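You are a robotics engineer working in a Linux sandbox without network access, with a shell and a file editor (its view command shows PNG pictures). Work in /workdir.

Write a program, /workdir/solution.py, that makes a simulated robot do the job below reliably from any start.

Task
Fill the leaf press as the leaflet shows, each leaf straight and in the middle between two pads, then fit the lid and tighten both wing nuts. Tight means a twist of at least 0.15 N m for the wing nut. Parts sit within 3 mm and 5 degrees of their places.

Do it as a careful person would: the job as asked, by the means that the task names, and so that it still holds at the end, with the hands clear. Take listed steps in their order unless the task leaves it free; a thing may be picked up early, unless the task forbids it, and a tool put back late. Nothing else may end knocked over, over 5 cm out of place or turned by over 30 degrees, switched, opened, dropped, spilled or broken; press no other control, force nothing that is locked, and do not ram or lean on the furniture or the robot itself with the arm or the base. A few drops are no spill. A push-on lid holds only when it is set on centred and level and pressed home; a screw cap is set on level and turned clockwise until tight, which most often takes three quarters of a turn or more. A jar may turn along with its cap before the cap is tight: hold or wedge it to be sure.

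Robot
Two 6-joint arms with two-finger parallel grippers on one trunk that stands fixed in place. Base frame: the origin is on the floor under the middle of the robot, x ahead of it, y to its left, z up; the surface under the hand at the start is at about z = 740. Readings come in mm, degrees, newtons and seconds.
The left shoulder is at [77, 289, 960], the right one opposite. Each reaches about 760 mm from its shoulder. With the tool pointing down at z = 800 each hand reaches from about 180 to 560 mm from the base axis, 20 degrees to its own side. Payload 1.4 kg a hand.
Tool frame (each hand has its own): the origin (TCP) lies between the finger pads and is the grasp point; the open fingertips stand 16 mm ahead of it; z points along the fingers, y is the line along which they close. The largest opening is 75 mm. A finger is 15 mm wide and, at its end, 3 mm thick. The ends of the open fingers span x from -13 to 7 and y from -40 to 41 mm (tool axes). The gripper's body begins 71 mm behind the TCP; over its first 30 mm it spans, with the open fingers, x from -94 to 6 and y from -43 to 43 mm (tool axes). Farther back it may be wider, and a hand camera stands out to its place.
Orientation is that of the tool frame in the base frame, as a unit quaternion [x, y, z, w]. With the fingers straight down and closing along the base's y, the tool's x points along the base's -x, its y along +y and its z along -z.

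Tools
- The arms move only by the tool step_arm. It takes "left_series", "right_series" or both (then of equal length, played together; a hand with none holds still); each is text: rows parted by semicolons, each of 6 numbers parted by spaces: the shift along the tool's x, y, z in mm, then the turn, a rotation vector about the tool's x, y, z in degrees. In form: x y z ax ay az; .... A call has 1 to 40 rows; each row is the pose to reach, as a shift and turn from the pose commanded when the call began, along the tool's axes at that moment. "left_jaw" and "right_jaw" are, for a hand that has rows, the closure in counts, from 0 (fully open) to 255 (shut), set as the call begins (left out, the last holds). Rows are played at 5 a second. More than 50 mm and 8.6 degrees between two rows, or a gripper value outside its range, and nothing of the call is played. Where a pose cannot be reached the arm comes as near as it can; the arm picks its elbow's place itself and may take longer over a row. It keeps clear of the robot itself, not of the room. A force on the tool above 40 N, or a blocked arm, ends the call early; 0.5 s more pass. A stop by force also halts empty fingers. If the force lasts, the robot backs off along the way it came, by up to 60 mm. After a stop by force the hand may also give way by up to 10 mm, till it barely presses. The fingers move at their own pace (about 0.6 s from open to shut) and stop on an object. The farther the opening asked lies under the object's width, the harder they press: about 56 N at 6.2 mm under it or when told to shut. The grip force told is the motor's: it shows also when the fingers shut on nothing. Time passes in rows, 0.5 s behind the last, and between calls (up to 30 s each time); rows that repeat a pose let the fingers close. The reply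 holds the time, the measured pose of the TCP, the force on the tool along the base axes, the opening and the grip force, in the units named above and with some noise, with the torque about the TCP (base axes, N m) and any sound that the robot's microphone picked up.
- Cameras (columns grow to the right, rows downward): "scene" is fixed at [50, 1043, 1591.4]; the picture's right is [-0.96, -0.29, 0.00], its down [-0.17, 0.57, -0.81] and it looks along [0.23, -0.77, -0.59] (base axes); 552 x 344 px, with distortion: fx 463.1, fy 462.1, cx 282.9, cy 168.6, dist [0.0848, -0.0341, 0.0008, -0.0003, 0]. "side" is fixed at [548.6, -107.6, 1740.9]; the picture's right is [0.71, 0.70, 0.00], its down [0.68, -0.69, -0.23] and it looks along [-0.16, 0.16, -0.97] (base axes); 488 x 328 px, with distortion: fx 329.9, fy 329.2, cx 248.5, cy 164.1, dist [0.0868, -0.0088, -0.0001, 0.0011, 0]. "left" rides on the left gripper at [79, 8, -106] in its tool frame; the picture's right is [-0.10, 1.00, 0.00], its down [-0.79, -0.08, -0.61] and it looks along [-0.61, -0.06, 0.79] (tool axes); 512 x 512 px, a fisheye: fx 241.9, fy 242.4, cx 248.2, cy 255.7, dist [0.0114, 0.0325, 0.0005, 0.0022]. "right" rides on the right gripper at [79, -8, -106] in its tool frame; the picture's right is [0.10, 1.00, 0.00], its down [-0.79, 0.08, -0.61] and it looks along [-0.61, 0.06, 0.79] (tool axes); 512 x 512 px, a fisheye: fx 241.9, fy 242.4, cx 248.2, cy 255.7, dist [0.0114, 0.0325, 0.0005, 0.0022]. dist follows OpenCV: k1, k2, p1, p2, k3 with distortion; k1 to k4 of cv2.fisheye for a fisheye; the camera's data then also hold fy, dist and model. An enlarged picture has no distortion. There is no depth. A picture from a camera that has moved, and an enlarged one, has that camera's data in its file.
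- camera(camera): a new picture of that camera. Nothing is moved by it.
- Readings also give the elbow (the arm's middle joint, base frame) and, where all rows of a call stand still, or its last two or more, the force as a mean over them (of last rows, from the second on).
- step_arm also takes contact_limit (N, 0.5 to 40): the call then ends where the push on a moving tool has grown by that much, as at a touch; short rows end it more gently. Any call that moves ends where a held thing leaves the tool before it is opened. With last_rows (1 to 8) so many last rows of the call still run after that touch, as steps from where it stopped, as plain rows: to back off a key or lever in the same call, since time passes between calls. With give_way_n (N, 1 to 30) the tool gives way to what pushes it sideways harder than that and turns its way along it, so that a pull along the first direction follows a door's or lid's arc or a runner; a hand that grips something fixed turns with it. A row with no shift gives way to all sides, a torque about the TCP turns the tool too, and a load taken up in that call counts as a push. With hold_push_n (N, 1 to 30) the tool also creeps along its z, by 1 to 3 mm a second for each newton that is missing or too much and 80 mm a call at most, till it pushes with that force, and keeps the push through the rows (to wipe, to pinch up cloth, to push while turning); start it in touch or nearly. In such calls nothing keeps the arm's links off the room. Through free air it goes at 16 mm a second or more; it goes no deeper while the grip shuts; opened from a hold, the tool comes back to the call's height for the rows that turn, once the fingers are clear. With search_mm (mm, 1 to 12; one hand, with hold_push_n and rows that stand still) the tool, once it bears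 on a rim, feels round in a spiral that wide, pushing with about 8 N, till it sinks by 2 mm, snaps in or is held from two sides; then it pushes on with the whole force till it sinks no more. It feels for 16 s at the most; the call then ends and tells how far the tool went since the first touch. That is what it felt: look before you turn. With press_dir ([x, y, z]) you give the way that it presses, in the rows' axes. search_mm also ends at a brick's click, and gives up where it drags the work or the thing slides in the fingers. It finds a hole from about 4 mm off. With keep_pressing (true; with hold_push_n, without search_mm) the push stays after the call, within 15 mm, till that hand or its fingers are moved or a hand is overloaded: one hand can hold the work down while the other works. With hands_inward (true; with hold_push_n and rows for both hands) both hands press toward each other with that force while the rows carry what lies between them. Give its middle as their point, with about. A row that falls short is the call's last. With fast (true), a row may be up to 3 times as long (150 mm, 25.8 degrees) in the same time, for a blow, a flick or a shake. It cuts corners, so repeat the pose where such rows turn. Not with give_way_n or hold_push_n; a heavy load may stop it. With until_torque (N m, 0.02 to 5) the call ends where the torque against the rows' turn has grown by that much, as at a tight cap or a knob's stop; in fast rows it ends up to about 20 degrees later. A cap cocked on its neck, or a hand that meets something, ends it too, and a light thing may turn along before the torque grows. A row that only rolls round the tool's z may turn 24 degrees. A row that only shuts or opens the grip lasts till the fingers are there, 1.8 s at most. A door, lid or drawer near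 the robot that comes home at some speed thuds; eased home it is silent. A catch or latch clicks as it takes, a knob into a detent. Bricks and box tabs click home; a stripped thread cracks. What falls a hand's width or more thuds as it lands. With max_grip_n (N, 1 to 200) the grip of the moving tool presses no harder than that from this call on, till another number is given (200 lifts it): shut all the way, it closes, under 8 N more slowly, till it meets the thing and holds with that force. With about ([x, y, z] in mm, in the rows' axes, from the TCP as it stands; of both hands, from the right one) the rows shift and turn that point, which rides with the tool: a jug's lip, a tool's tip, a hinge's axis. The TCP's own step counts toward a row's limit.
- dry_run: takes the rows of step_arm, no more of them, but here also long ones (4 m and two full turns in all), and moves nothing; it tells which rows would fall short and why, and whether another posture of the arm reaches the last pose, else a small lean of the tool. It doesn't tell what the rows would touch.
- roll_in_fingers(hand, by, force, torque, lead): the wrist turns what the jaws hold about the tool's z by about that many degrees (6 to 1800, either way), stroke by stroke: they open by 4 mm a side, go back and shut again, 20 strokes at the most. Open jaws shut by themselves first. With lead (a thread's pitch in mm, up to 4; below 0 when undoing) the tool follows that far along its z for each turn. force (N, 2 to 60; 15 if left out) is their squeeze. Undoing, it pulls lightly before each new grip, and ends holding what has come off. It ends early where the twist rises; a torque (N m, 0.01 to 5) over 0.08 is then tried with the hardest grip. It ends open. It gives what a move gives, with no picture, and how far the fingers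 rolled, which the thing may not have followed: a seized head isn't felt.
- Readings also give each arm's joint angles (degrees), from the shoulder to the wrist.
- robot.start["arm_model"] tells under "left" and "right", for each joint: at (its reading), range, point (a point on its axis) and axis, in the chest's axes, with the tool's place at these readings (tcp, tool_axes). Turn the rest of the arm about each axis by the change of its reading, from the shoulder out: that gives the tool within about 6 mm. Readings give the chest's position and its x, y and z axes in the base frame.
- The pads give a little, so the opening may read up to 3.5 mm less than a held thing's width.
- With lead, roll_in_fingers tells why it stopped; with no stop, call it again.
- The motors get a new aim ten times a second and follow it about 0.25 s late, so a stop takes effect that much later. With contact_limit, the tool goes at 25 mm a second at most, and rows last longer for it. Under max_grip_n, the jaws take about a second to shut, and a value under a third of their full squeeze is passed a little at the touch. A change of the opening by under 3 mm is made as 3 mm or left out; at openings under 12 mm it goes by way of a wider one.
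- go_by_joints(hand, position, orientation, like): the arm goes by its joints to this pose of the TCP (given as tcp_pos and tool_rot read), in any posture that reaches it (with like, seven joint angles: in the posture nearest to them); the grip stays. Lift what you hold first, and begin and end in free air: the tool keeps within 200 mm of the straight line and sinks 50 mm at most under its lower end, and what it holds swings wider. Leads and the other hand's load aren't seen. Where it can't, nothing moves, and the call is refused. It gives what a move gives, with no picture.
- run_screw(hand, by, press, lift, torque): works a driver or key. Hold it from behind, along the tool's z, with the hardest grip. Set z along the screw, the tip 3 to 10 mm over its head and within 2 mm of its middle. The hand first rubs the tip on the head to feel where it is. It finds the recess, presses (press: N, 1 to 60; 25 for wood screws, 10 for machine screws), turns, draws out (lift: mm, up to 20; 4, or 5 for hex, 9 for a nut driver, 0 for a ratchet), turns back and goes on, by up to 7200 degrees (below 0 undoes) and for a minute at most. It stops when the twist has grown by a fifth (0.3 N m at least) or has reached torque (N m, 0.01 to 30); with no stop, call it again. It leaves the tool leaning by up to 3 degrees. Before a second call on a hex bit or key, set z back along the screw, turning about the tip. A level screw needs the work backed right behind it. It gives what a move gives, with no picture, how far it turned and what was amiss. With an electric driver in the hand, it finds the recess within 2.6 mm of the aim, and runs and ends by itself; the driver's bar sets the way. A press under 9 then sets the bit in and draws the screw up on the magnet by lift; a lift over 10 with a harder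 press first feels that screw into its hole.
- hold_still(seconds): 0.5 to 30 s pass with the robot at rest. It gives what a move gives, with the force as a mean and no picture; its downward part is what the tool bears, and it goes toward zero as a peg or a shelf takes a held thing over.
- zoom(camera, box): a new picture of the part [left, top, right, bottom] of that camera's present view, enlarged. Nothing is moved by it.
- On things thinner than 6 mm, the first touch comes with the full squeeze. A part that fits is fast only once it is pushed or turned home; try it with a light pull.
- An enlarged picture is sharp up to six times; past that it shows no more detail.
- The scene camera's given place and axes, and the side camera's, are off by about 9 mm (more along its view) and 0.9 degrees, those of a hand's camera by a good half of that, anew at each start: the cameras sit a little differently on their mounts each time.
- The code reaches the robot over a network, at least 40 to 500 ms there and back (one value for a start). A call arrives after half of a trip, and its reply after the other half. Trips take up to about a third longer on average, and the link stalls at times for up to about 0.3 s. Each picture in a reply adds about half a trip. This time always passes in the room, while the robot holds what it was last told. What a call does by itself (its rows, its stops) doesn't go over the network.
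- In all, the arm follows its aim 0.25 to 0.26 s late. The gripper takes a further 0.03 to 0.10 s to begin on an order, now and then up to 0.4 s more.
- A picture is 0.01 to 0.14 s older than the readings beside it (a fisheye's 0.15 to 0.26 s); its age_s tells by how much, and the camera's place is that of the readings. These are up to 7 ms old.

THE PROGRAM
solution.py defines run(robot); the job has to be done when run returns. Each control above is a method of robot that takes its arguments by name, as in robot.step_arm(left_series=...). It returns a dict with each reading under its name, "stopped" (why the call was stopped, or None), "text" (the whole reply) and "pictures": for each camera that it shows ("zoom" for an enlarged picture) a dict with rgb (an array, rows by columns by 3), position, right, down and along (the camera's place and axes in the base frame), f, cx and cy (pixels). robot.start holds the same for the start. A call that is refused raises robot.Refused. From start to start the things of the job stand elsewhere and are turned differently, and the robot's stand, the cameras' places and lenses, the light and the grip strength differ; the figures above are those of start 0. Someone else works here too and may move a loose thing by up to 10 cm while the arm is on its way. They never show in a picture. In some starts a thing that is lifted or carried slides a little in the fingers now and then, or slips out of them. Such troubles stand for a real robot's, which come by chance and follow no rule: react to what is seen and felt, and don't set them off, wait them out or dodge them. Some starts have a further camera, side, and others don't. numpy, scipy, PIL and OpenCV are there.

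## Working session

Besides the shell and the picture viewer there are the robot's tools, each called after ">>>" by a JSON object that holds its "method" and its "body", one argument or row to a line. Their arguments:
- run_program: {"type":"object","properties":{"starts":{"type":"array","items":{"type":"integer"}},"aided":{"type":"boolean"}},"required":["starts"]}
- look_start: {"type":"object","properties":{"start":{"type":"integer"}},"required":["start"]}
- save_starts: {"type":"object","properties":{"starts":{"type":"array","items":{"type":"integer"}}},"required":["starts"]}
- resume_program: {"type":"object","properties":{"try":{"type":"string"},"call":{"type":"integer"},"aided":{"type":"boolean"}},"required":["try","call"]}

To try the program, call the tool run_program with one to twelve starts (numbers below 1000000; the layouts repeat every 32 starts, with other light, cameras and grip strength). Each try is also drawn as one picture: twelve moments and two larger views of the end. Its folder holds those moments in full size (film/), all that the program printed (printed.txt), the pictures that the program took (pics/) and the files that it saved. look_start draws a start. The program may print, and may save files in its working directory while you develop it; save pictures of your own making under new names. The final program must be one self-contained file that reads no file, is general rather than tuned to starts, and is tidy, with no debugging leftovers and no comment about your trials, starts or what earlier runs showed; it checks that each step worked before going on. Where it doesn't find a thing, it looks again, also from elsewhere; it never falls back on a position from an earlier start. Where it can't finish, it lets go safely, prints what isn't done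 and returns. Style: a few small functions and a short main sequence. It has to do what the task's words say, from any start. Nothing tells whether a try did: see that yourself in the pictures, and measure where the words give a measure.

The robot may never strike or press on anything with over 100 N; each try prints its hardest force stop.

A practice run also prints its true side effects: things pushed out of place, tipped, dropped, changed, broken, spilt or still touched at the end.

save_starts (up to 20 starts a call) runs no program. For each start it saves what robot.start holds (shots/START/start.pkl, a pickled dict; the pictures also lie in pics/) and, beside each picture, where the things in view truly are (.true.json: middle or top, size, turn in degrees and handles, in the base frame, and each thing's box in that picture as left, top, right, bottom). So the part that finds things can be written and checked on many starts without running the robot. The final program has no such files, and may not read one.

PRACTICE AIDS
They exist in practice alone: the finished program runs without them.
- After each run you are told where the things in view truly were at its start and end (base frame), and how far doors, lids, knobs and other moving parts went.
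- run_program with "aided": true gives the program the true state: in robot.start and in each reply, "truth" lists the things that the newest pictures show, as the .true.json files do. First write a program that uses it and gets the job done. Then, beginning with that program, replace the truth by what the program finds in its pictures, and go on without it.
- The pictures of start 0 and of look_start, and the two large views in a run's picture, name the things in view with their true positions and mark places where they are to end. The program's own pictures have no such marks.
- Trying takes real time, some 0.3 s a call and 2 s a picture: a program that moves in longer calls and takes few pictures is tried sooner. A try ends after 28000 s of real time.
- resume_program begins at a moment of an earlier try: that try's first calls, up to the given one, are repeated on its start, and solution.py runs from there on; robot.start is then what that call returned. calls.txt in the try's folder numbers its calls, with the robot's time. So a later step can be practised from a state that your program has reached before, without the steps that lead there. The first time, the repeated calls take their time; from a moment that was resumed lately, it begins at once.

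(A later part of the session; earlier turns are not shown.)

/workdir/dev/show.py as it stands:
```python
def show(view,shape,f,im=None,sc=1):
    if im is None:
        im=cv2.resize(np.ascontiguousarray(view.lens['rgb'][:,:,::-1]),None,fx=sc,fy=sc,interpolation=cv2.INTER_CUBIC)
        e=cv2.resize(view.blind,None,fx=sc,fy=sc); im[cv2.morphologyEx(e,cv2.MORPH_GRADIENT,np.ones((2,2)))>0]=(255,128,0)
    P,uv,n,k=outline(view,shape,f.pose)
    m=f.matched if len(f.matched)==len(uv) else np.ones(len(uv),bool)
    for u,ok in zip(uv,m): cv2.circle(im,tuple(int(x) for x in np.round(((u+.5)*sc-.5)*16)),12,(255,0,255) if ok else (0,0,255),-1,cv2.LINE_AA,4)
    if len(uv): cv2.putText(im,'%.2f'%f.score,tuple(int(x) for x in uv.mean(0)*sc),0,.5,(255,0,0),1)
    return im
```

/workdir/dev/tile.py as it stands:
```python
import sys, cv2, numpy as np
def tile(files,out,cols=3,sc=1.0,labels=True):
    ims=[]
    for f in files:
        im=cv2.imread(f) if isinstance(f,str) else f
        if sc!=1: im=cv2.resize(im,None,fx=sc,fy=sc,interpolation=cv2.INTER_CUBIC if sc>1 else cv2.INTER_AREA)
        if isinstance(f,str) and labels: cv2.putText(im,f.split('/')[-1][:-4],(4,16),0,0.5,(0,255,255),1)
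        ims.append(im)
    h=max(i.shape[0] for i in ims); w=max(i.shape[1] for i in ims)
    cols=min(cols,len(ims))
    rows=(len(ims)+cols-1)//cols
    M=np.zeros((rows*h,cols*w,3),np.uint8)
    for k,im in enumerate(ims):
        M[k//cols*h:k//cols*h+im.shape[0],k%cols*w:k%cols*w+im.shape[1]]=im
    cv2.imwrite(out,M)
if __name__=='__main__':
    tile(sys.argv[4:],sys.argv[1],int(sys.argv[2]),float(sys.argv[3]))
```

```bash
cd /workdir && cat src/f_layers.py
```

```text
# ---------------------------------------------------------------- carrying flat parts

LOW_CRUISE = 28
"""How far a part is lifted to clear the rests and the nuts."""


def grasps(kind, exact):
    """Ways to hold a flat part by its long edges, in its own frame; exact ones show all of it to the camera."""
    places = (0, -10, 10) if exact else (0, -10, 10, -45, 45, -64, 64)
    if kind.is_leaf:
        places = [STATIONS[np.argmax(BLADES[kind.shape.material])]]
    tilts = (0, 10, 20, -10, -20) if exact else (0, 10, 20, 30, 38, 45, -10, -20)
    for along, tilt in sorted(product(places, tilts), key=lambda way: 2 * abs(way[0]) + abs(way[1])):
        for flip in (0, 180):
            yield tips_at(along, 0, -kind.depth, flip, tilt)


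def opening(kind):
    return kind.width + (12 if kind.is_leaf else 16)


def off_the_floor(cell, kind, pose, grasp):
    """The grasp, raised as far as the fingertips need. A leaf that lies flat on something needs them to touch it."""
    floor = lowest(pose, kind.corners * [1, 1, 0])
    if kind is BASE:
        floor -= FEET
    elif floor > TABLE + REST / 2 and not covered(cell.press, HALF_LENGTH, HALF_WIDTH)[cells_of(pose[:3, 3])]:
        floor -= REST
    depth = floor + (-1.5 if kind.is_leaf else 0.7) - lowest(pose @ grasp, fingertips(opening(kind)))
    return shift(z=max(depth, 0)) @ grasp


def plan_move(cell, kind, pose, goals, into_press=False):
    """An arm, a grasp and the first of the goals to which they can bring the part, or None."""
    here = cell.chart.heights(None if kind is BASE or apart(pose, cell.press) < 30 else cell.press)
    there = cell.chart.heights() if into_press else here
    lift = shift(z=BOLT_TOP + 12 - cell.filling if into_press else LOW_CRUISE)
    holds = [off_the_floor(cell, kind, pose, grasp) for grasp in grasps(kind, into_press)]
    arms = cell.by_distance(pose[:3, 3])
    for group in ([arm] for arm in arms) if into_press else [arms]:
        ways = [(arm, grasp) for grasp, arm in product(holds, group)
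                if clears(pose @ grasp, here) and arm.can_grasp(pose @ grasp)]
        for goal, (arm, grasp) in product(goals, ways):
            if clears(goal @ grasp, there) and arm.reaches(goal @ grasp, lift @ goal @ grasp):
                return arm, grasp, goal
    return None


def pick(cell, arm, kind, pose, grasp):
    """Takes hold of a part that was seen at this pose. Returns its pose in the hand, or None if it has been moved."""
    cell.use(arm).travel(arm.over(pose @ grasp, 50), opening(kind))
    if kind is BASE:
        seen = None if cell.sight_press(arm) is None else cell.press
    else:
        seen = cell.sight(arm, kind, pose)
    if seen is None or apart(seen, pose) > 25 or abs(wrap(yaw_of(seen) - yaw_of(pose))) > 12:
        return None
    hand = seen @ off_the_floor(cell, kind, seen, grasp)
    arm.settle(hand, within=1.2, tries=2)
    blocked = arm.pose[2, 3] - hand[2, 3]
    if blocked > 3:
        arm.settle(shift(z=blocked - 1.5) @ hand, tries=1)
    held = inv(arm.pose) @ seen
    arm.take(kind.squeeze, carry(held, kind.shape.points))
    if not kind.width - 7 < arm.width < kind.width + 3:
        raise Trouble(f"the {kind.name} is not between the fingers")
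    return held


def set_down(arm, hand, width, lift=LOW_CRUISE):
    """Carries what the hand holds low over the table to this pose of the hand, and lets go."""
    arm.travel(hand, height=hand[2, 3] + lift)
    arm.release(width)
    arm.rise(45)


def raking_path(arm, kind, pose, behind, tilt):
    """The hands that set the open fingertips behind a part's far edge, draw it toward the arm and leave it."""
    side = np.sign(pose[:2, 1] @ (pose[:2, 3] - arm.pivots[0, :2]))
    edge = level(*carry(pose, [0, side * HALF_WIDTH, kind.thickness]), yaw_of(pose) + side * 90)
    depth = min(8, edge[2, 3] - TABLE - 1) if behind > 0 else 2
    way = np.clip(arm.distance(pose[:3, 3]) - 460, 40, 95)
    path = (behind, 5), (behind, -depth), (min(behind, 0) - way, -depth), (min(behind, 0) - way + 6, 12)
    return [edge @ tips_at(x + 4, 0, z, 0, tilt) for x, z in path], edge @ shift(-way) @ inv(edge)


def rake(cell, kind, pose):
    """Draws a part nearer with the fingertips. Returns about where it then is."""
    heights = cell.chart.heights(cell.press)
    for arm, behind, tilt in product(cell.by_distance(pose[:3, 3]), (14, 9, -12), (30, 38, 44, 48)):
        path = raking_path(arm, kind, pose, behind, tilt)[0]
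        if clears(path[1], heights) and arm.reaches(*path):
            cell.use(arm).travel(arm.over(path[0], 25), OPEN)
            seen = cell.sight(arm, kind, pose)
            if seen is None or apart(seen, pose) > 20:
                return seen
            path, move = raking_path(arm, kind, seen, behind, tilt)
            for hand in path:
                arm.slide(hand, step=6)
            return move @ seen
    raise Trouble(f"the {kind.name} lies out of reach")


def spare_places(cell, kind, pose):
    """Bare places on the table for a loose part, the handiest first."""
    places = cell.chart.places(HALF_LENGTH, HALF_WIDTH, range(0, 180, 30), cell.press)
    reach = np.min([norm(places[:, :2] - arm.pivots[0, :2], axis=1) for arm in cell.arms], axis=0)
    cramped = np.maximum(110 - norm(places[:, :2] - cell.press[:2, 3], axis=1), 0)
    cost = (2 * np.maximum(abs(reach - 380) - 50, 0) + 0.2 * norm(places[:, :2] - pose[:2, 3], axis=1)
            + 2 * cramped - 3 * np.minimum(places[:, 3], 35))
    return [level(x, y, TABLE, yaw + flip) for x, y, yaw, _ in places[np.argsort(cost)[:40]] for flip in (0, 180)]


def move_aside(cell, kind, pose):
    """Brings a part to where it is in nobody's way and easy to take. Returns about where it then is."""
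    plan = None if kind.is_leaf else plan_move(cell, kind, pose, spare_places(cell, kind, pose))
    if plan is None:
        return rake(cell, kind, pose)
    arm, grasp, goal = plan
    held = pick(cell, arm, kind, pose, grasp)
    if held is None:
        return None
    arm.rise(LOW_CRUISE + 10)
    set_down(arm, goal @ inv(arm.measure_load(kind.shape, held)), OPEN, lift=75)
    return goal


def free_the_leaves(cell):
    """Moves the lid aside if it lies on a leaf or too close to one."""
    lid = None
    for _ in range(4):
        lid = cell.lid = cell.locate(LID, lid)
        arm = cell.use(cell.nearest_arm(lid[:3, 3]))
        arm.face(lid[:3, 3], 130)
        rgb, valid = from_above(arm.look(), REST + LEAF)
        leaves = np.any([colour_mask(colour, rgb) for colour in BLADES], axis=0) & valid
        leaves = cv2.morphologyEx(leaves.astype(np.uint8), cv2.MORPH_OPEN, disc(5)) > 0
        if not (leaves & covered(flattened(lid), HALF_LENGTH + 16, HALF_WIDTH + 16)).any():
            return
        lid = move_aside(cell, LID, lid)
    raise Trouble("the lid cannot be moved off the leaves")


# ---------------------------------------------------------------- filling the press

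def places_in_press(cell, kind):
    """Both ways round in which a layer can lie; leaves point the same way if they can."""
    return [cell.press @ turn(z=flip) @ shift(z=cell.filling) for flip in (cell.leaf_flip, 180 - cell.leaf_flip)]


def aim_at_press(cell, arm, hand):
    """Measures the press with the empty hand nearly where it will hold the part. Returns whether it was there."""
    before, camera = cell.press, (inv(cell.press) @ hand @ arm.mount)[0, 3]
    slanted = min(abs(camera), BOLT_X - 30) if abs(camera) < BOLT_X else max(abs(camera), BOLT_X + 30)
    view = before @ shift(np.sign(camera) * slanted - camera) @ inv(before) @ hand
    view = view if arm.reaches(view, shift(z=8) @ view) else hand
    cell.use(arm).travel(shift(z=8) @ view, OPEN)
    arm.settle(view, tries=1)
    if cell.sight_press(arm) is None:
        cell.find_press()
        return False
    return apart(cell.press, before) < 12


def fetch(cell, kind, hint):
    """Finds a part and lifts it. Returns the arm, the part's pose in the hand and which way round it will lie."""
    for _ in range(7):
        pose = hint = cell.locate(kind, hint)
        plan = plan_move(cell, kind, pose, places_in_press(cell, kind), into_press=True)
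        if plan is None:
            hint = rake_or_move(cell, kind, pose)
            continue
        arm, grasp, goal = plan
        flip = abs(round(wrap(yaw_of(goal) - yaw_of(cell.press))))
        if kind.is_leaf or aim_at_press(cell, arm, shift(z=BOLT_TOP + 4 - cell.filling) @ goal @ grasp):
            held = pick(cell, arm, kind, pose, grasp)
            if held is not None:
                arm.rise(LOW_CRUISE)
                return arm, arm.measure_load(kind.shape, held), flip
    raise Trouble(f"the {kind.name} cannot be picked up")


def rake_or_move(cell, kind, pose):
    arm = cell.nearest_arm(pose[:3, 3])
    crosswise = abs(wrap(yaw_of(pose) - arm.bearing(pose[:3, 3]), 180)) > 50
    if kind is BLOTTER and crosswise and arm.distance(pose[:3, 3]) > 490:
        return rake(cell, kind, pose)
    return move_aside(cell, kind, pose)


def look_past_load(cell, arm, held, flip):
    """Holds the part beside the press, so that the camera sees both bolts, and measures the press."""
    back = -np.sign((inv(held) @ arm.mount)[0, 3])
    for attempt in range(4):
        above = cell.press @ turn(z=flip) @ shift(z=BOLT_TOP + 12)
        sides = sorted((-1, 1), key=lambda side: abs(arm.distance(carry(above, [0, 80 * side, 0])) - 380))
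        views = [above @ shift(back * x, side * y) @ inv(held) for x, y in ((30, 82), (0, 72)) for side in sides]
        views = [T for T in views if arm.reaches(T)]
        if not views:
            break
        cell.use(arm).travel(views[attempt % len(views)], height=CRUISE + 5)
        if cell.sight_press(arm) is not None:
            return
        cell.find_press()
    raise Trouble("the press cannot be measured")


def side_view_error(cell, arm, held, flip):
    """Checks that the press is still where the empty hand saw it, and tells how far off the look past the load is."""
    exact = cell.press
    look_past_load(cell, arm, held, flip)
    error = inv(cell.press) @ exact
    return error if norm(error[:2, 3]) < 4.5 and abs(yaw_of(error)) < 2 else np.eye(4)


def low_over(kind, held, place, floor):
    """The hand that holds a part just over its place, with the fingertips off the layer beneath."""
    hand = place @ inv(held)
    return shift(z=1 + max(floor - lowest(hand, fingertips(kind.width)), 0)) @ hand


def thread_on(cell, arm, kind, held, flip):
    """Lowers a pad or the lid over both bolts, trying a little to each side if it stays on their tips."""
    error = side_view_error(cell, arm, held, flip)
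    for x, y in ((0, 0), (0, 0), (0, 1.8), (0, -1.8), (1.8, 0), (-1.8, 0)):
        press = cell.press @ error @ turn(z=flip)
        tips = press @ shift(x, y, BOLT_TOP)
        arm.slide(tips @ shift(z=12) @ inv(held), step=20)
        held = arm.measure_load(kind.shape, held)
        arm.settle(tips @ shift(z=4) @ inv(held), within=0.6)
        arm.slide(tips @ shift(z=-7) @ inv(held), step=2)
        now = arm.measure_load(kind.shape, held)
        if carry(inv(tips) @ arm.pose @ now, [[-BOLT_X, 0, 0], [BOLT_X, 0, 0]])[:, 2].max() < -3.2:
            arm.slide(low_over(kind, now, press @ shift(z=cell.filling), press[2, 3] + cell.stack), step=4)
            return
        arm.rise(30)
        held = arm.measure_load(kind.shape, now)
        look_past_load(cell, arm, held, flip)
    raise Trouble(f"the {kind.name} does not go over the bolts")


def lay_leaf(cell, arm, kind, held, flip):
    """Brings a leaf down over the middle of the top pad, which shows all round it."""
    def place():
        return cell.press @ turn(z=flip) @ shift(z=cell.filling)

    def low():
        return low_over(kind, held, place(), place()[2, 3])

    for _ in range(3):
        cell.use(arm).travel(place() @ shift(z=BOLT_TOP + 12 - cell.filling) @ inv(held), height=CRUISE + 5)
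        view = cell.sight_press(arm)
        if view is not None:
            break
        look_past_load(cell, arm, held, flip)
    held = arm.measure_load(kind.shape, held, view=view)
    arm.slide(shift(z=6) @ low(), step=8)
    for attempt in range(5):
        view = cell.sight_press(arm)
        if view is None:
            break
        held = arm.measure_load(kind.shape, held, view=view)
        off = to_six(inv(place()) @ arm.pose @ held)
        if attempt and norm(off[:2]) < 0.5 + 0.3 * attempt and abs(off[5]) < 1.5:
            return
        arm.settle(low(), within=0.7, tries=2)
    raise Trouble(f"the {kind.name} cannot be brought over the middle of the press")


def misplaced(cell, arm, kind, flip):
    """Looks at the layer that was put down last. Returns None if it lies right, or else about where it is."""
    cell.layers.append(kind)
    try:
        view = cell.sight_press(arm) or cell.check_press(arm)
    finally:
        cell.layers.pop()
    place = cell.press @ turn(z=flip) @ shift(z=cell.filling)
    found = best_fit(view, kind.shape, nearby(place, 5, 4), (8, 8, 4, 2, 2, 8))
    off = to_six(inv(place) @ found.pose)
    play = 1.9 if kind.is_leaf else 4.5
    if found.score > 0.7 and norm(off[:2]) < play and -3.5 < off[2] < 6 and norm(off[3:]) < 3.8:
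        return None
    return found.pose


def add_layer(cell, kind):
    """Puts the next layer into the press and checks it."""
    hint = None
    for _ in range(3):
        arm, held, flip = fetch(cell, kind, hint)
        (lay_leaf if kind.is_leaf else thread_on)(cell, arm, kind, held, flip)
        arm.release(kind.width + 12)
        arm.rise(55)
        hint = misplaced(cell, arm, kind, flip)
        if hint is None:
            cell.layers.append(kind)
            cell.leaf_flip = flip if kind.is_leaf else cell.leaf_flip
            return
    raise Trouble(f"the {kind.name} does not lie right")


def persist(step, cell, *details, tries=5):
    """Repeats a step, from empty hands, until it works."""
    for _ in range(tries - 1):
        try:
            return step(cell, *details)
        except Trouble as trouble:
            print(f"Trying again, because {trouble}.")
            empty_hands(cell)
    return step(cell, *details)


def empty_hands(cell):
    """Puts back whatever the hands hold and lifts them clear."""
    for arm in cell.arms:
        for _ in range(3):
            if arm.source is not None and arm.width > 2:
                with suppress(Trouble):
                    cell.use(arm).travel(shift(z=1) @ arm.source)
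                    break
        if arm not in cell.parked:
            with suppress(Trouble):
                cell.let_go(arm)
                arm.release(min(arm.width + 16, OPEN))
                arm.rise(50)
```

```bash
cd /workdir && cat src/g_nuts.py
```

```text
# ---------------------------------------------------------------- where the press stands

HUB_GRIP = 2.5
"""How far above a nut's underside the fingertips hold its hub."""
NUT_IN_HAND = (3, 1, 4, 1, 4, 3)
AROUND_WINGS = 54.0
PITCH, TIGHT = 1.0, 0.2
SNUG_TURNS = 7.5
"""How far the first nut is run down before the second follows, so that the lid stays level."""


def own_end(press, arm):
    """Where along the press the bolt on this arm's side stands."""
    return np.sign(press[1, 0]) * arm.sign * BOLT_X


def can_turn(arm, press, end):
    """Whether this arm can give a nut on that bolt more than half a turn."""
    tip = carry(press, [end, 0, BOLT_TOP])
    return arm.reaches(*[tips_at(*tip + 24 * UP, arm.bearing(tip) + yaw) for yaw in (100, 45, 0, -45, -90)])


def steadying_hand(press, arm, heights):
    """How this arm can hold its own end of the press, base and all, leaning away from the other end, or None."""
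    end = press @ turn(z=90 + 90 * np.sign(press[1, 0]) * arm.sign)
    for tilt in (48, 45, 42):
        hand = end @ tips_at(9 - HALF_LENGTH, 0, 1, 0, tilt)
        if clears(hand, heights) and arm.reaches(hand, shift(z=70) @ hand):
            return hand
    return None


def suits(cell, press):
    """Whether both arms reach the press, and each can turn the nut on its side while the other holds on."""
    full = cell.layers == LAYERS
    heights = cell.chart.heights() if full else np.full(AREA.shape[:2], TABLE)
    if abs(press[1, 0]) < 0.6 or not (full or all(arm.distance(press[:3, 3]) < 490 for arm in cell.arms)):
        return False
    return all(can_turn(arm, press, own_end(press, arm)) and steadying_hand(press, arm, heights) is not None
               for arm in cell.arms)


def press_places(cell):
    """Bare places for the press, the best first. It is best across the table and between the arms."""
    places = cell.chart.places(HALF_LENGTH, HALF_WIDTH, range(0, 180, 10))
    ends = BOLT_X * np.c_[np.cos(np.radians(places[:, 2])), np.sin(np.radians(places[:, 2]))]
    bolts, middles = ([norm(places[:, :2] + share * arm.sign * ends - arm.pivots[0, :2], axis=1) for arm in cell.arms]
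                      for share in (1, 0))
    common = 0.05 * norm(places[:, :2] - cell.press[:2, 3], axis=1) - 3 * np.minimum(places[:, 3], 30)
    common += np.maximum(np.max(middles, axis=0) - 440, 0) + np.maximum(270 - places[:, 0], 0)
    across = np.maximum(abs(np.array(bolts) - 350) - 70, 0).sum(0) + np.maximum(abs(places[:, 2] - 90) - 15, 0)
    best = [level(x, y, TABLE + FEET, yaw) for x, y, yaw, _ in places[np.argsort(common + across)[:40]]]
    best = [T for T in best if suits(cell, T)][:8]
    if cell.layers != LAYERS:
        best += [level(x, y, TABLE + FEET, yaw) for x, y, yaw, _ in places[np.argsort(common)[:8]]]
    return best


def place_press(cell):
    """Moves the press, if need be, to where both arms can work on it."""
    if suits(cell, cell.press):
        return
    cell.survey()
    cell.check_press(cell.nearest_arm(cell.press[:3, 3]))
    plan = plan_move(cell, BASE, cell.press, [T @ turn(z=flip) for T in press_places(cell) for flip in (0, 180)])
    if plan is None:
        raise Trouble("there is no room for the press within reach of both hands")
    arm, grasp, goal = plan
    held = pick(cell, arm, BASE, cell.press, grasp)
    if held is None:
        raise Trouble("the press has been moved")
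    set_down(arm, shift(z=0.5) @ goal @ inv(held), OPEN)
    cell.press = goal
    cell.check_press(arm)
    if apart(cell.press, goal) > 10:
        raise Trouble("the press is not where it was put")


# ---------------------------------------------------------------- loose nuts

def sight_nut(arm, place, margin=25):
    """Looks closely at a nut that may be at this place on the table. Returns its pose or None."""
    found = fit_nut(arm.look_closely(place + box(20, 20, 0, 20), margin), place)
    return found.pose if found.score > 0.75 else None


def middle_of(nut):
    """The place on the table under a nut."""
    return np.r_[carry(nut, [0, 0, 10])[:2], TABLE]


def locate_nut(cell, hint):
    if hint is not None:
        arm = cell.use(cell.nearest_arm(hint))
        arm.face(hint, 110)
        nut = sight_nut(arm, hint, margin=35)
        if nut is not None:
            return nut
    for side in (0, 1):
        for arm, view in cell.lookouts(side):
            for place in spot_nuts(view, cell.press):
                nut = sight_nut(arm, place)
                if nut is not None:
                    return nut
    raise Trouble("no loose wing nut is to be seen")


def is_upright(nut):
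    return tilt_of(nut) < 20


def nut_hand(nut, heading, tilt):
    """The hand that takes a loose nut, with the lowest corner of its fingertips beside the nut's middle."""
    x, y, _ = carry(nut, [0, 0, 13])
    z = lowest(nut, NUT.points) + (HUB_GRIP if is_upright(nut) else 0.6)
    ahead = 5.75 * np.cos(np.radians(tilt)) * np.clip(tilt / 30, -1, 1)
    return level(x, y, z, heading) @ tips_at(ahead, 0, 0, 0, tilt)


def can_take(arm, hand, heights):
    return clears(hand, heights) and arm.can_grasp(hand)


def hub_grasp(nut, arms, heights):
    """One of these arms and the heading with which it can take a standing nut from straight above, or None."""
    for arm, flip in product(arms, (0, 180)) if is_upright(nut) else ():
        if can_take(arm, nut_hand(nut, yaw_of(nut) + flip, 0), heights):
            return arm, yaw_of(nut) + flip
    return None


def uprighting_grasps(nut):
    """Heading and tilt of a hand that holds a lying nut by its wing tips, and the tilt that stands it up."""
    top = np.degrees(np.arctan2(nut[1, 2], nut[0, 2]))
    return [] if is_upright(nut) else [(top + 180, 47, -40), (top + 180, 47, -37), (top, -30, 56), (top, -30, 53)]


def plain_grasps(nut):
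    """The same for a hand that only carries a nut."""
    return [(yaw_of(nut) + skew + quarter, tilt, tilt)
            for skew in (0, -22, 22, 45) for tilt in (0, 20, 35, 47) for quarter in (0, 180, 90, 270)]


def plan_restaging(cell, nut, turners):
    """An arm, a grasp and a place for the nut from which it is nearer to being taken by its hub."""
    heights = cell.chart.heights(cell.press)
    places = cell.chart.places(15, 15, [0], cell.press)
    reach = np.min([abs(norm(places[:, :2] - arm.pivots[0, :2], axis=1) - 380) for arm in turners], axis=0)
    cost = np.maximum(reach, 50) + 0.15 * norm(places[:, :2] - nut[:2, 3], axis=1) - 3 * np.minimum(places[:, 3], 30)
    places = places[np.argsort(cost)][:400, :2]
    places = places[np.sort(np.unique(places // 40, axis=0, return_index=True)[1])]
    for (heading, tilt, put_tilt), arm in product(uprighting_grasps(nut) + plain_grasps(nut), cell.arms):
        hand = nut_hand(nut, heading, tilt)
        if not can_take(arm, hand, heights):
            continue
        for place, yaw in product(places, (0, -40, 40, -75, 75, -100, 100)):
            put = hand_at(*place, TABLE, arm.bearing(place) + yaw, put_tilt)
            put = shift(z=TABLE - 1.5 - lowest(put @ inv(hand) @ nut, NUT.points)) @ put
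            then = put @ inv(hand) @ nut
            if tilt != put_tilt:
                then = level(*then[:2, 3], TABLE, yaw_of(then))
            if can_take(arm, put, heights) and is_handy(cell, then, turners, heights):
                return arm, (heading, tilt), put
    raise Trouble("a wing nut lies where it cannot be taken")


def is_handy(cell, nut, turners, heights):
    if is_upright(nut):
        return hub_grasp(nut, turners, heights) is not None
    return any(can_take(arm, nut_hand(nut, heading, tilt), heights)
               for (heading, tilt, _), arm in product(uprighting_grasps(nut)[:1], cell.arms))


def grip_nut(cell, arm, nut, heading, tilt, width):
    """Takes a nut that was seen at this pose. Returns its pose in the hand, or None if it has been moved."""
    cell.use(arm).travel(arm.over(nut_hand(nut, heading, tilt), 40), width)
    seen = sight_nut(arm, middle_of(nut))
    if seen is None or is_upright(seen) != is_upright(nut):
        return None
    turned = wrap(yaw_of(seen) - yaw_of(nut), 180 if is_upright(nut) else 360)
    if norm(middle_of(seen) - middle_of(nut)) > 18 or abs(turned) > 10:
        return None
    arm.settle(nut_hand(seen, heading + turned, tilt), within=0.8, tries=3)
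    held = inv(arm.pose) @ seen
    arm.take(30, carry(held, NUT.points))
    arm.rise(30)
    if arm.width < 4:
        raise Trouble("the wing nut is not between the fingers")
    return held


def fetch_nut(cell, turners):
    """Takes a nut upright by its hub with one of these arms. Returns that arm and the nut's pose in its hand."""
    hint = None
    for _ in range(9):
        nut = locate_nut(cell, hint)
        direct, hint = hub_grasp(nut, turners, cell.chart.heights(cell.press)), middle_of(nut)
        if direct is not None:
            arm, heading = direct
            held = grip_nut(cell, arm, nut, heading, 0, width=32)
            if held is not None:
                return arm, arm.measure_load(NUT, held, spread=NUT_IN_HAND)
        else:
            arm, (heading, tilt), put = plan_restaging(cell, nut, turners)
            held = grip_nut(cell, arm, nut, heading, tilt, AROUND_WINGS)
            if held is not None:
                arm.travel(arm.over(put, 12))
                arm.settle(put, tries=1)
                arm.release(arm.width + 16)
                arm.rise(40)
                hint = middle_of(put @ held)
    raise Trouble("no wing nut can be taken by its hub")


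# ---------------------------------------------------------------- nuts on the bolts

def turn_about(arm, point, degrees, sink=0.0, step=7.0, **options):
    """Turns the hand about the upright line through a point. Returns why it stopped, or None."""
    start, q, postures = arm.pose, arm.q, []
    for share in np.linspace(0, 1, int(abs(degrees) / step) + 2)[1:]:
        q = arm.solve(shift(*point) @ level(0, 0, -sink * share, degrees * share) @ shift(*-point) @ start, q, 0.3)
        if q is None:
            raise Trouble(f"the {arm.side} hand cannot turn the nut")
        postures.append(q)
    arm.aim = arm.q
    return arm.play(postures + postures[-1:], **options)


def sight_upright_nut(arm, place, yaw=0.0):
    """The pose of a nut that should be on its bolt near this place."""
    found = fit_nut(arm.look_closely(place + box(20, 20, 0, 20), margin=16), place, yaw)
    if found.score < 0.7 or tilt_of(found.pose) > 7 or norm(found.pose[:2, 3] - place[:2]) > 20:
        raise Trouble("a wing nut is not on its bolt")
    return flattened(found.pose, 6 * UP)


def start_nut(cell, arm, held, end):
    """Sets the nut in the hand on a bolt, gives it a first half turn and lets go."""
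    def hand(height):
        tip = carry(cell.press, [end, 0, BOLT_TOP + height])
        return level(*tip, arm.bearing(tip) + 92 + yaw_of(DOWN @ held)) @ inv(held)

    for attempt in range(4):
        before = cell.press
        cell.use(arm).travel(hand(24) @ shift(-20), height=CRUISE + 20)
        arm.settle(hand(16) @ shift(-20), tries=1)
        if cell.sight_press(arm) is None:
            cell.find_press()
        elif apart(cell.press, before) < 10:
            break
        if attempt == 3 or not can_turn(arm, cell.press, end):
            raise Trouble("the press has been moved")
    held = arm.measure_load(NUT, held, spread=NUT_IN_HAND)
    arm.slide(hand(10))
    arm.settle(hand(3), within=0.6)
    arm.slide(hand(-4), step=1.5)
    turn_about(arm, hand(0)[:3, 3], -184, sink=1.5)
    arm.release(AROUND_WINGS)
    arm.rise(32)


def has_nut(cell, arm, end):
    """Whether a nut stands on this bolt. A doubt is settled from other sides."""
    for yaw in (-80, 0, 70):
        cell.use(arm).face(carry(cell.press, [0.6 * end, 0, FULL]), 75, yaw)
        if cell.sight_press(arm) is None:
            cell.check_press(arm)
        place = carry(cell.press, [end, 0, BOLT_TOP - 2])
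        with suppress(Trouble):
            if norm(sight_upright_nut(arm, place)[:3, 3] - place) < 8:
                return True
    return False


def add_nuts(cell):
    """Fetches one nut after the other and starts each on a bare bolt."""
    while len(cell.nuts) < len(ENDS):
        place_press(cell)
        ways = [(arm, end) for end, arm in product(ENDS, cell.arms)
                if end not in cell.nuts and can_turn(arm, cell.press, end)]
        arm, held = fetch_nut(cell, [arm for arm, _ in ways])
        end = max((end for turner, end in ways if turner is arm), key=lambda end: end * own_end(cell.press, arm))
        start_nut(cell, arm, held, end)
        if not has_nut(cell, arm, end):
            raise Trouble("a wing nut did not stay on its bolt")
        cell.nuts[end] = 0.0


def steady(cell, arm):
    """Holds the press by this arm's end. If the other hand holds it, that lets go only then."""
    if cell.steadying is not cell.other(arm):
        cell.use(arm)
    for _ in range(3):
        hand = steadying_hand(cell.press, arm, cell.chart.heights())
        if hand is None:
            break
        grasp = inv(cell.press) @ hand
        arm.travel(shift(z=70) @ hand, OPEN, height=CRUISE + 35)
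        found = cell.fit_stack(arm)[1]
        if found.score < 0.5 or apart(found.pose, cell.press) > 20:
            cell.check_press(arm)
            continue
        hand = flattened(found.pose, np.array([grasp[0, 3], 0, FULL])) @ grasp
        arm.slide(shift(z=6) @ hand)
        arm.settle(hand, within=1.0, tries=2)
        arm.grip(20)
        if abs(arm.width - 55) < 4:
            cell.let_go(cell.other(arm))
            cell.steadying, cell.parked = arm, set()
            return
        arm.release()
        arm.rise(70)
    raise Trouble("the press cannot be held")


def stroke_start(arm, nut):
    """The hand that takes a nut on its bolt with as much clockwise travel as it can, and that travel."""
    bearing = arm.bearing(nut[:3, 3])
    start = min(wrap(yaw_of(nut) - bearing - 28, 180) + 28, 104)
    return tips_at(*nut[:3, 3] + (HUB_GRIP + 0.8) * UP, bearing + start), start + 94


def stroke(cell, arm, end, nut):
    """Grips the nut's hub and turns it by up to half a turn. Returns about where it then is, or None if it is tight."""
    bearing = arm.bearing(nut[:3, 3])
    swing = wrap(yaw_of(stroke_start(arm, nut)[0] @ DOWN) - bearing) - wrap(yaw_of(arm.pose @ DOWN) - bearing)
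    turn_about(arm, nut[:3, 3], swing, step=16, fast=True)
    nut = sight_upright_nut(arm, nut[:3, 3], yaw_of(nut))
    hand, travel = stroke_start(arm, nut)
    arm.settle(hand, within=2.0, tries=2)
    arm.grip(45)
    if abs(arm.width - 2 * HUB_RADIUS) > 4:
        raise Trouble("the fingers are not on the wing nut's hub")
    held, stops = inv(arm.pose) @ nut, 0
    while travel > 15 and stops < 2:
        before = yaw_of(arm.pose)
        stopped = turn_about(arm, nut[:3, 3], -travel, PITCH * travel / 360, until_torque=TIGHT)
        turned = (before - yaw_of(arm.pose) + 30) % 360 - 30
        cell.nuts[end] += turned / 360
        if stopped and "torque" not in stopped:
            raise Trouble(f"the {arm.side} hand was stopped as it turned a nut: {stopped}")
        travel, stops = travel - turned if stopped else 0, (stops if turned < 25 else 0) + bool(stopped)
    nut = flattened(arm.pose @ held)
    arm.release(AROUND_WINGS)
    return None if stops == 2 else nut


def screw_down(cell, end, turns=np.inf):
    """Turns the nut at one end until it has made so many turns or is tight, while the other hand holds the press."""
    place_press(cell)
    arm = next(arm for arm in cell.arms if own_end(cell.press, arm) == end)
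    steady(cell, cell.other(arm))
    place = carry(cell.press, [end, 0, max(BOLT_TOP - 2 - PITCH * cell.nuts[end], FULL - 3)])
    arm.travel(tips_at(*place + 32 * UP, arm.bearing(place)), AROUND_WINGS, height=CRUISE + 20)
    nut = sight_upright_nut(arm, place)
    for _ in range(28):
        nut = stroke(cell, arm, end, nut)
        if nut is None or cell.nuts[end] > turns:
            return arm.rise(40)
    raise Trouble("a wing nut does not get tight")
```

```bash
cd /workdir; cat dev/ed.py dev/brief.py dev/resume.py
```

```text
def sub(f,a,b,n=1):
    f='/workdir/src/'+f; s=open(f).read(); assert s.count(a)>=1,(f,a); assert n==0 or s.count(a)==1,('ambiguous',f,a); open(f,'w').write(s.replace(a,b))
def cut(f,start,end,new):
    """replace from the line start up to (not including) end"""
    f='/workdir/src/'+f; s=open(f).read(); i=s.index(start); j=len(s) if end is None else s.index(end,i+1); open(f,'w').write(s[:i]+new+s[j:])
A,B,C,D,E,F,G,Z='a_geometry.py','b_shapes.py','c_vision.py','d_arm.py','e_cell.py','f_layers.py','g_nuts.py','z_main.py'
"""brief.py RUN [from_t [to_t]] : condensed log"""
import sys,glob,re
d=glob.glob('/workdir/runs/%s*'%sys.argv[1])[0]; a=float(sys.argv[2]) if len(sys.argv)>2 else 0; b=float(sys.argv[3]) if len(sys.argv)>3 else 1e9
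pat=sys.argv[4] if len(sys.argv)>4 else r'TROUBLE|DONE|STOP|BAD|MISSED|MOVED|Not done|rake|NONE|misplaced|side_view|Error'
t=0
for l in open(d+('/log.txt' if glob.glob(d+'/log.txt') else '/printed.txt')):
    m=re.match(r'\[(\d+) ',l)
    if m: t=int(m[1])
    if a<=t<=b and re.search(pat,l): print(l.rstrip().replace('persist == ','').replace(' post0.00','').replace(' hole0.00','').replace('; the commanded pose is now the measured one','')[:170])
"""resume.py RUN CALL BODYFILE : builds solution.py that thaws the saved state and runs go(cell) from BODYFILE"""
import sys,glob,base64,zlib,subprocess
d=glob.glob('/workdir/runs/%s*'%sys.argv[1])[0]
b=base64.b64encode(zlib.compress(open(f'{d}/state_{sys.argv[2]}.pkl','rb').read())).decode()
open('/tmp/tail.py','w').write(open(sys.argv[3]).read()+f'''
import base64,zlib
def run(robot):
    st=pickle.loads(zlib.decompress(base64.b64decode("{b}")))
    R=count_calls(robot)
    import copy
    cell=thaw(R,st); NOW[0]=st['now'][0]
    go(cell)
''')
subprocess.run(['/workdir/dev/mk.sh','dev/trace.py','src/z_main.py','/tmp/tail.py'])
```

```bash
cd /workdir && ls runs | tail -14; ls runs/025_start8 shots/8 shots/8/pics; cat dev/lib.py; grep -h "turn_about" runs/026*/log.txt | tail -14; tail -5 runs/025_start20/printed.txt
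```

```text
022_start11
024_start1
024_start11
024_start20
024_start6
025_start0
025_start1
025_start10
025_start20
025_start29
025_start3
025_start6
025_start8
026_start10
runs/025_start8:
calls.txt
film
film.png
fits.pkl
log.txt
pics
printed.txt
solution.py
state_109.pkl
state_141.pkl
state_195.pkl
state_227.pkl
state_273.pkl
state_305.pkl
state_334.pkl
state_379.pkl
state_490.pkl
state_580.pkl
state_676.pkl
state_77.pkl
state_804.pkl
state_823.pkl

shots/8:
pics
start.pkl

shots/8/pics:
000_left.json
000_left.png
000_left.true.json
000_right.json
000_right.png
000_right.true.json
000_scene.json
000_scene.png
000_scene.true.json
000_side.json
000_side.png
000_side.true.json
import glob,pickle,sys,os,json
for f in sorted(glob.glob('/workdir/src/[a-y]_*.py')): exec(compile(open(f).read(),f,'exec'))
sys.path.insert(0,'/workdir/dev')
from tile import tile
class Fake:
    def __init__(s,i): s.start=pickle.load(open(f'/workdir/shots/{i}/start.pkl','rb'))
def truth(i):
    T={}
    for f in glob.glob(f'/workdir/shots/{i}/pics/*.true.json'):
        for t in json.load(open(f))['things']: T[(t['name'],tuple(t['centre']))]=t
    return list(T.values())
exec(open('/workdir/dev/show.py').read())
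[1138 p37] turn_about right -181 yaw-43 F[ 1.3  1.2 -0.6] M[0.07 0.02 0.04] w13.9
[1154 p39] turn_about right -180 yaw-43 F[-0.2  0.1  0.4] M[ 0.02 -0.01  0.02] w13.9
[1172 p41] turn_about right -180 yaw-43 F[-1.1  0.8  0.4] M[ 0.04 -0.09  0.  ] w13.9
[1188 p43] turn_about right -181 yaw-43 F[0.2 1.5 1. ] M[-0.02 -0.01  0.04] w13.9
[1204 p45] turn_about right -181 yaw-43 F[0.8 1.4 0.7] M[ 0.05 -0.02  0.05] w13.9
[1220 p47] turn_about right -182 yaw-43 F[ 2.7  2.5 -0.6] M[-0.1   0.14  0.03] w13.9
[1235 p49] turn_about right -180 yaw-43 F[1.8 1.4 1.2] M[-0.08  0.08  0.03] w13.9
[1252 p51] turn_about right -181 yaw-43 F[0.4 1.9 0.4] M[ 0.13 -0.06  0.05] w13.9
[1267 p53] turn_about right -181 yaw-43 F[-0.4  0.2  0.4] M[ 0.06 -0.1   0.03] w13.9
[1285 p55] turn_about right -181 yaw-43 F[0.4 0.6 0.2] M[ 0.07 -0.05  0.07] w13.9
[1298 p57] turn_about right -183 yaw68 F[-0.4  0.4  1.2] M[-0.01 -0.11 -0.04] w13.0
[1299 p57] turn_about right -112 yaw67 F[0.6 0.8 2.4] M[-0.01 -0.16  0.01] w13.0
[1346 p63] turn_about left -178 yaw-59 F[ 0.3  0.9 -0.2] M[-0.18  0.07 -0.08] w13.0
[1347 p63] turn_about left -73 yaw-66 F[ 0.2  1.5 -0.7] M[-0.17  0.05 -0.09] w13.0
[171] Not done, because the left hand cannot get near enough to look.
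```

```bash
cd /workdir && python3 dev/brief.py 025_start8 0 3000 'rake|TROUBLE|DONE|NONE|lid' | tail -60
```

```text
[711 p136] plan_move lid (662.3 -85.6 741.6 y120.2 t17.7) NONE
[717 p137] sight right lid (662.3 -85.6 741.6 y120.2 t17.7) -> None s0.90 r0.18 hole0.12
[717 p137] rake lid (662.3 -85.6 741.6 y120.2 t17.7) -> None
[723 p139] sight right lid (640.0 -94.0 748.0 y108.0 t0.0) -> (662.0 -84.5 741.4 y120.4 t17.7) s0.98 r0.09 hole0.83
[723 p139] plan_move lid (662.0 -84.5 741.4 y120.4 t17.7) NONE
[723 p139] plan_move lid (662.0 -84.5 741.4 y120.4 t17.7) NONE
[728 p140] sight right lid (662.0 -84.5 741.4 y120.4 t17.7) -> None s0.90 r0.17 hole0.12
[728 p140] rake lid (662.0 -84.5 741.4 y120.4 t17.7) -> None
[733 p142] sight right lid (652.0 -88.0 748.0 y120.0 t0.0) -> (661.2 -86.2 744.5 y120.2 t17.8) s0.99 r0.09 hole0.92
[733 p142] plan_move lid (661.2 -86.2 744.5 y120.2 t17.8) NONE
[733 p142] plan_move lid (661.2 -86.2 744.5 y120.2 t17.8) NONE
[740 p143] sight right lid (661.2 -86.2 744.5 y120.2 t17.8) -> None s0.90 r0.18 hole0.12
[740 p143] rake lid (661.2 -86.2 744.5 y120.2 t17.8) -> None
[745 p145] sight right lid (624.0 -96.0 748.0 y90.0 t0.0) -> (661.3 -85.3 742.4 y120.2 t17.7) s1.00 r0.08 hole1.00
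[745 p145] plan_move lid (661.3 -85.3 742.4 y120.2 t17.7) NONE
[745 p145] plan_move lid (661.3 -85.3 742.4 y120.2 t17.7) NONE
[751 p146] sight right lid (661.3 -85.3 742.4 y120.2 t17.7) -> None s0.90 r0.18 hole0.12
[751 p146] rake lid (661.3 -85.3 742.4 y120.2 t17.7) -> None
[756 p148] sight right lid (280.0 -262.0 748.0 y96.0 t0.0) -> None s0.65 r0.38
[756 p149] sight right lid (640.0 -94.0 748.0 y108.0 t0.0) -> (661.3 -85.5 743.4 y120.2 t17.8) s1.00 r0.08 hole1.00
[756 p149] plan_move lid (661.3 -85.5 743.4 y120.2 t17.8) NONE
[756 p149] plan_move lid (661.3 -85.5 743.4 y120.2 t17.8) NONE
[762 p150] sight right lid (661.3 -85.5 743.4 y120.2 t17.8) -> None s0.91 r0.16 hole0.17
[762 p150] rake lid (661.3 -85.5 743.4 y120.2 t17.8) -> None
[768 p152] sight right lid (280.0 -264.0 748.0 y96.0 t0.0) -> None s0.63 r0.40
[768 p153] sight right lid (650.0 -88.0 748.0 y120.0 t0.0) -> (661.5 -85.3 743.3 y120.3 t17.7) s1.00 r0.08 hole1.00
[768 p153] plan_move lid (661.5 -85.3 743.3 y120.3 t17.7) NONE
[768 p153] plan_move lid (661.5 -85.3 743.3 y120.3 t17.7) NONE
[774 p154] sight right lid (661.5 -85.3 743.3 y120.3 t17.7) -> (657.2 -87.9 747.0 y120.0 t18.3) s0.92 r0.17 hole0.38
[784 p154] rake lid (661.5 -85.3 743.3 y120.3 t17.7) -> (574.9 -135.4 747.0 y120.0 t18.3)
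[788 p155] sight right lid (574.9 -135.4 747.0 y120.0 t18.3) -> None s0.19 r0.82
[790 p157] sight right lid (640.0 -94.0 748.0 y102.0 t0.0) -> (661.7 -85.4 744.0 y115.1 t17.2) s1.00 r0.08 hole1.00
[790 p157] plan_move lid (661.7 -85.4 744.0 y115.1 t17.2) NONE
[790 p157] plan_move lid (661.7 -85.4 744.0 y115.1 t17.2) NONE
[797 p158] sight right lid (661.7 -85.4 744.0 y115.1 t17.2) -> (659.5 -88.3 747.3 y114.9 t17.7) s0.97 r0.12 hole0.71
[806 p158] rake lid (661.7 -85.4 744.0 y115.1 t17.2) -> (573.4 -128.4 747.3 y114.9 t17.7)
[806 p158] TROUBLE in fetch : the lid cannot be picked up
[806 p158] Trying again, because the lid cannot be picked up.
[813 p160] sight right lid (628.0 -98.0 748.0 y90.0 t0.0) -> (655.5 -90.1 743.3 y108.4 t19.5) s0.99 r0.07 hole0.92
[813 p160] plan_move lid (655.5 -90.1 743.3 y108.4 t19.5) NONE
[813 p160] plan_move lid (655.5 -90.1 743.3 y108.4 t19.5) NONE
[819 p161] sight right lid (655.5 -90.1 743.3 y108.4 t19.5) -> (650.5 -93.1 748.6 y107.8 t20.1) s0.92 r0.16 hole0.33
[829 p161] rake lid (655.5 -90.1 743.3 y108.4 t19.5) -> (560.1 -122.2 748.6 y107.8 t20.1)
[832 p162] sight right lid (560.1 -122.2 748.6 y107.8 t20.1) -> None s0.20 r0.81
[835 p164] sight right lid (280.0 -264.0 748.0 y96.0 t0.0) -> None s0.65 r0.38
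[835 p165] sight right lid (618.0 -102.0 748.0 y90.0 t0.0) -> (636.6 -97.7 749.2 y100.2 t7.6) s1.00 r0.06 hole1.00
[835 p165] plan_move lid (636.6 -97.7 749.2 y100.2 t7.6) NONE
[835 p165] plan_move lid (636.6 -97.7 749.2 y100.2 t7.6) NONE
[842 p166] sight right lid (636.6 -97.7 749.2 y100.2 t7.6) -> (636.5 -99.8 750.7 y99.5 t7.8) s1.00 r0.11 hole1.00
[851 p166] rake lid (636.6 -97.7 749.2 y100.2 t7.6) -> (542.8 -115.6 750.7 y99.5 t7.8)
[855 p167] sight right lid (542.8 -115.6 750.7 y99.5 t7.8) -> (542.5 -109.7 747.7 y93.2 t6.7) s0.99 r0.08 hole1.00
[855 p167] plan_move lid (542.5 -109.7 747.7 y93.2 t6.7) right at-5 tilt20 -> (365.4 12.0 778.7 y90.1 t0.0)
[865 p169] sight right lid (542.5 -109.7 747.7 y93.2 t6.7) -> (542.0 -108.3 747.9 y93.2 t7.0) s1.00 r0.07 hole0.96
[873 p169] pick lid w55.6
[902 p174] misplaced lid OK [-0.73  0.89  0.27  0.11 -0.09  0.02] s0.96 r0.12 hole0.89
[902 p174] DONE add_layer lid call 490 cpu 60
[1074 p201] DONE add_nuts  call 580 cpu 75
[1330 p218] DONE screw_down  call 676 cpu 85
[1690 p239] DONE screw_down  call 804 cpu 115
[1728 p242] DONE screw_down  call 823 cpu 116
```

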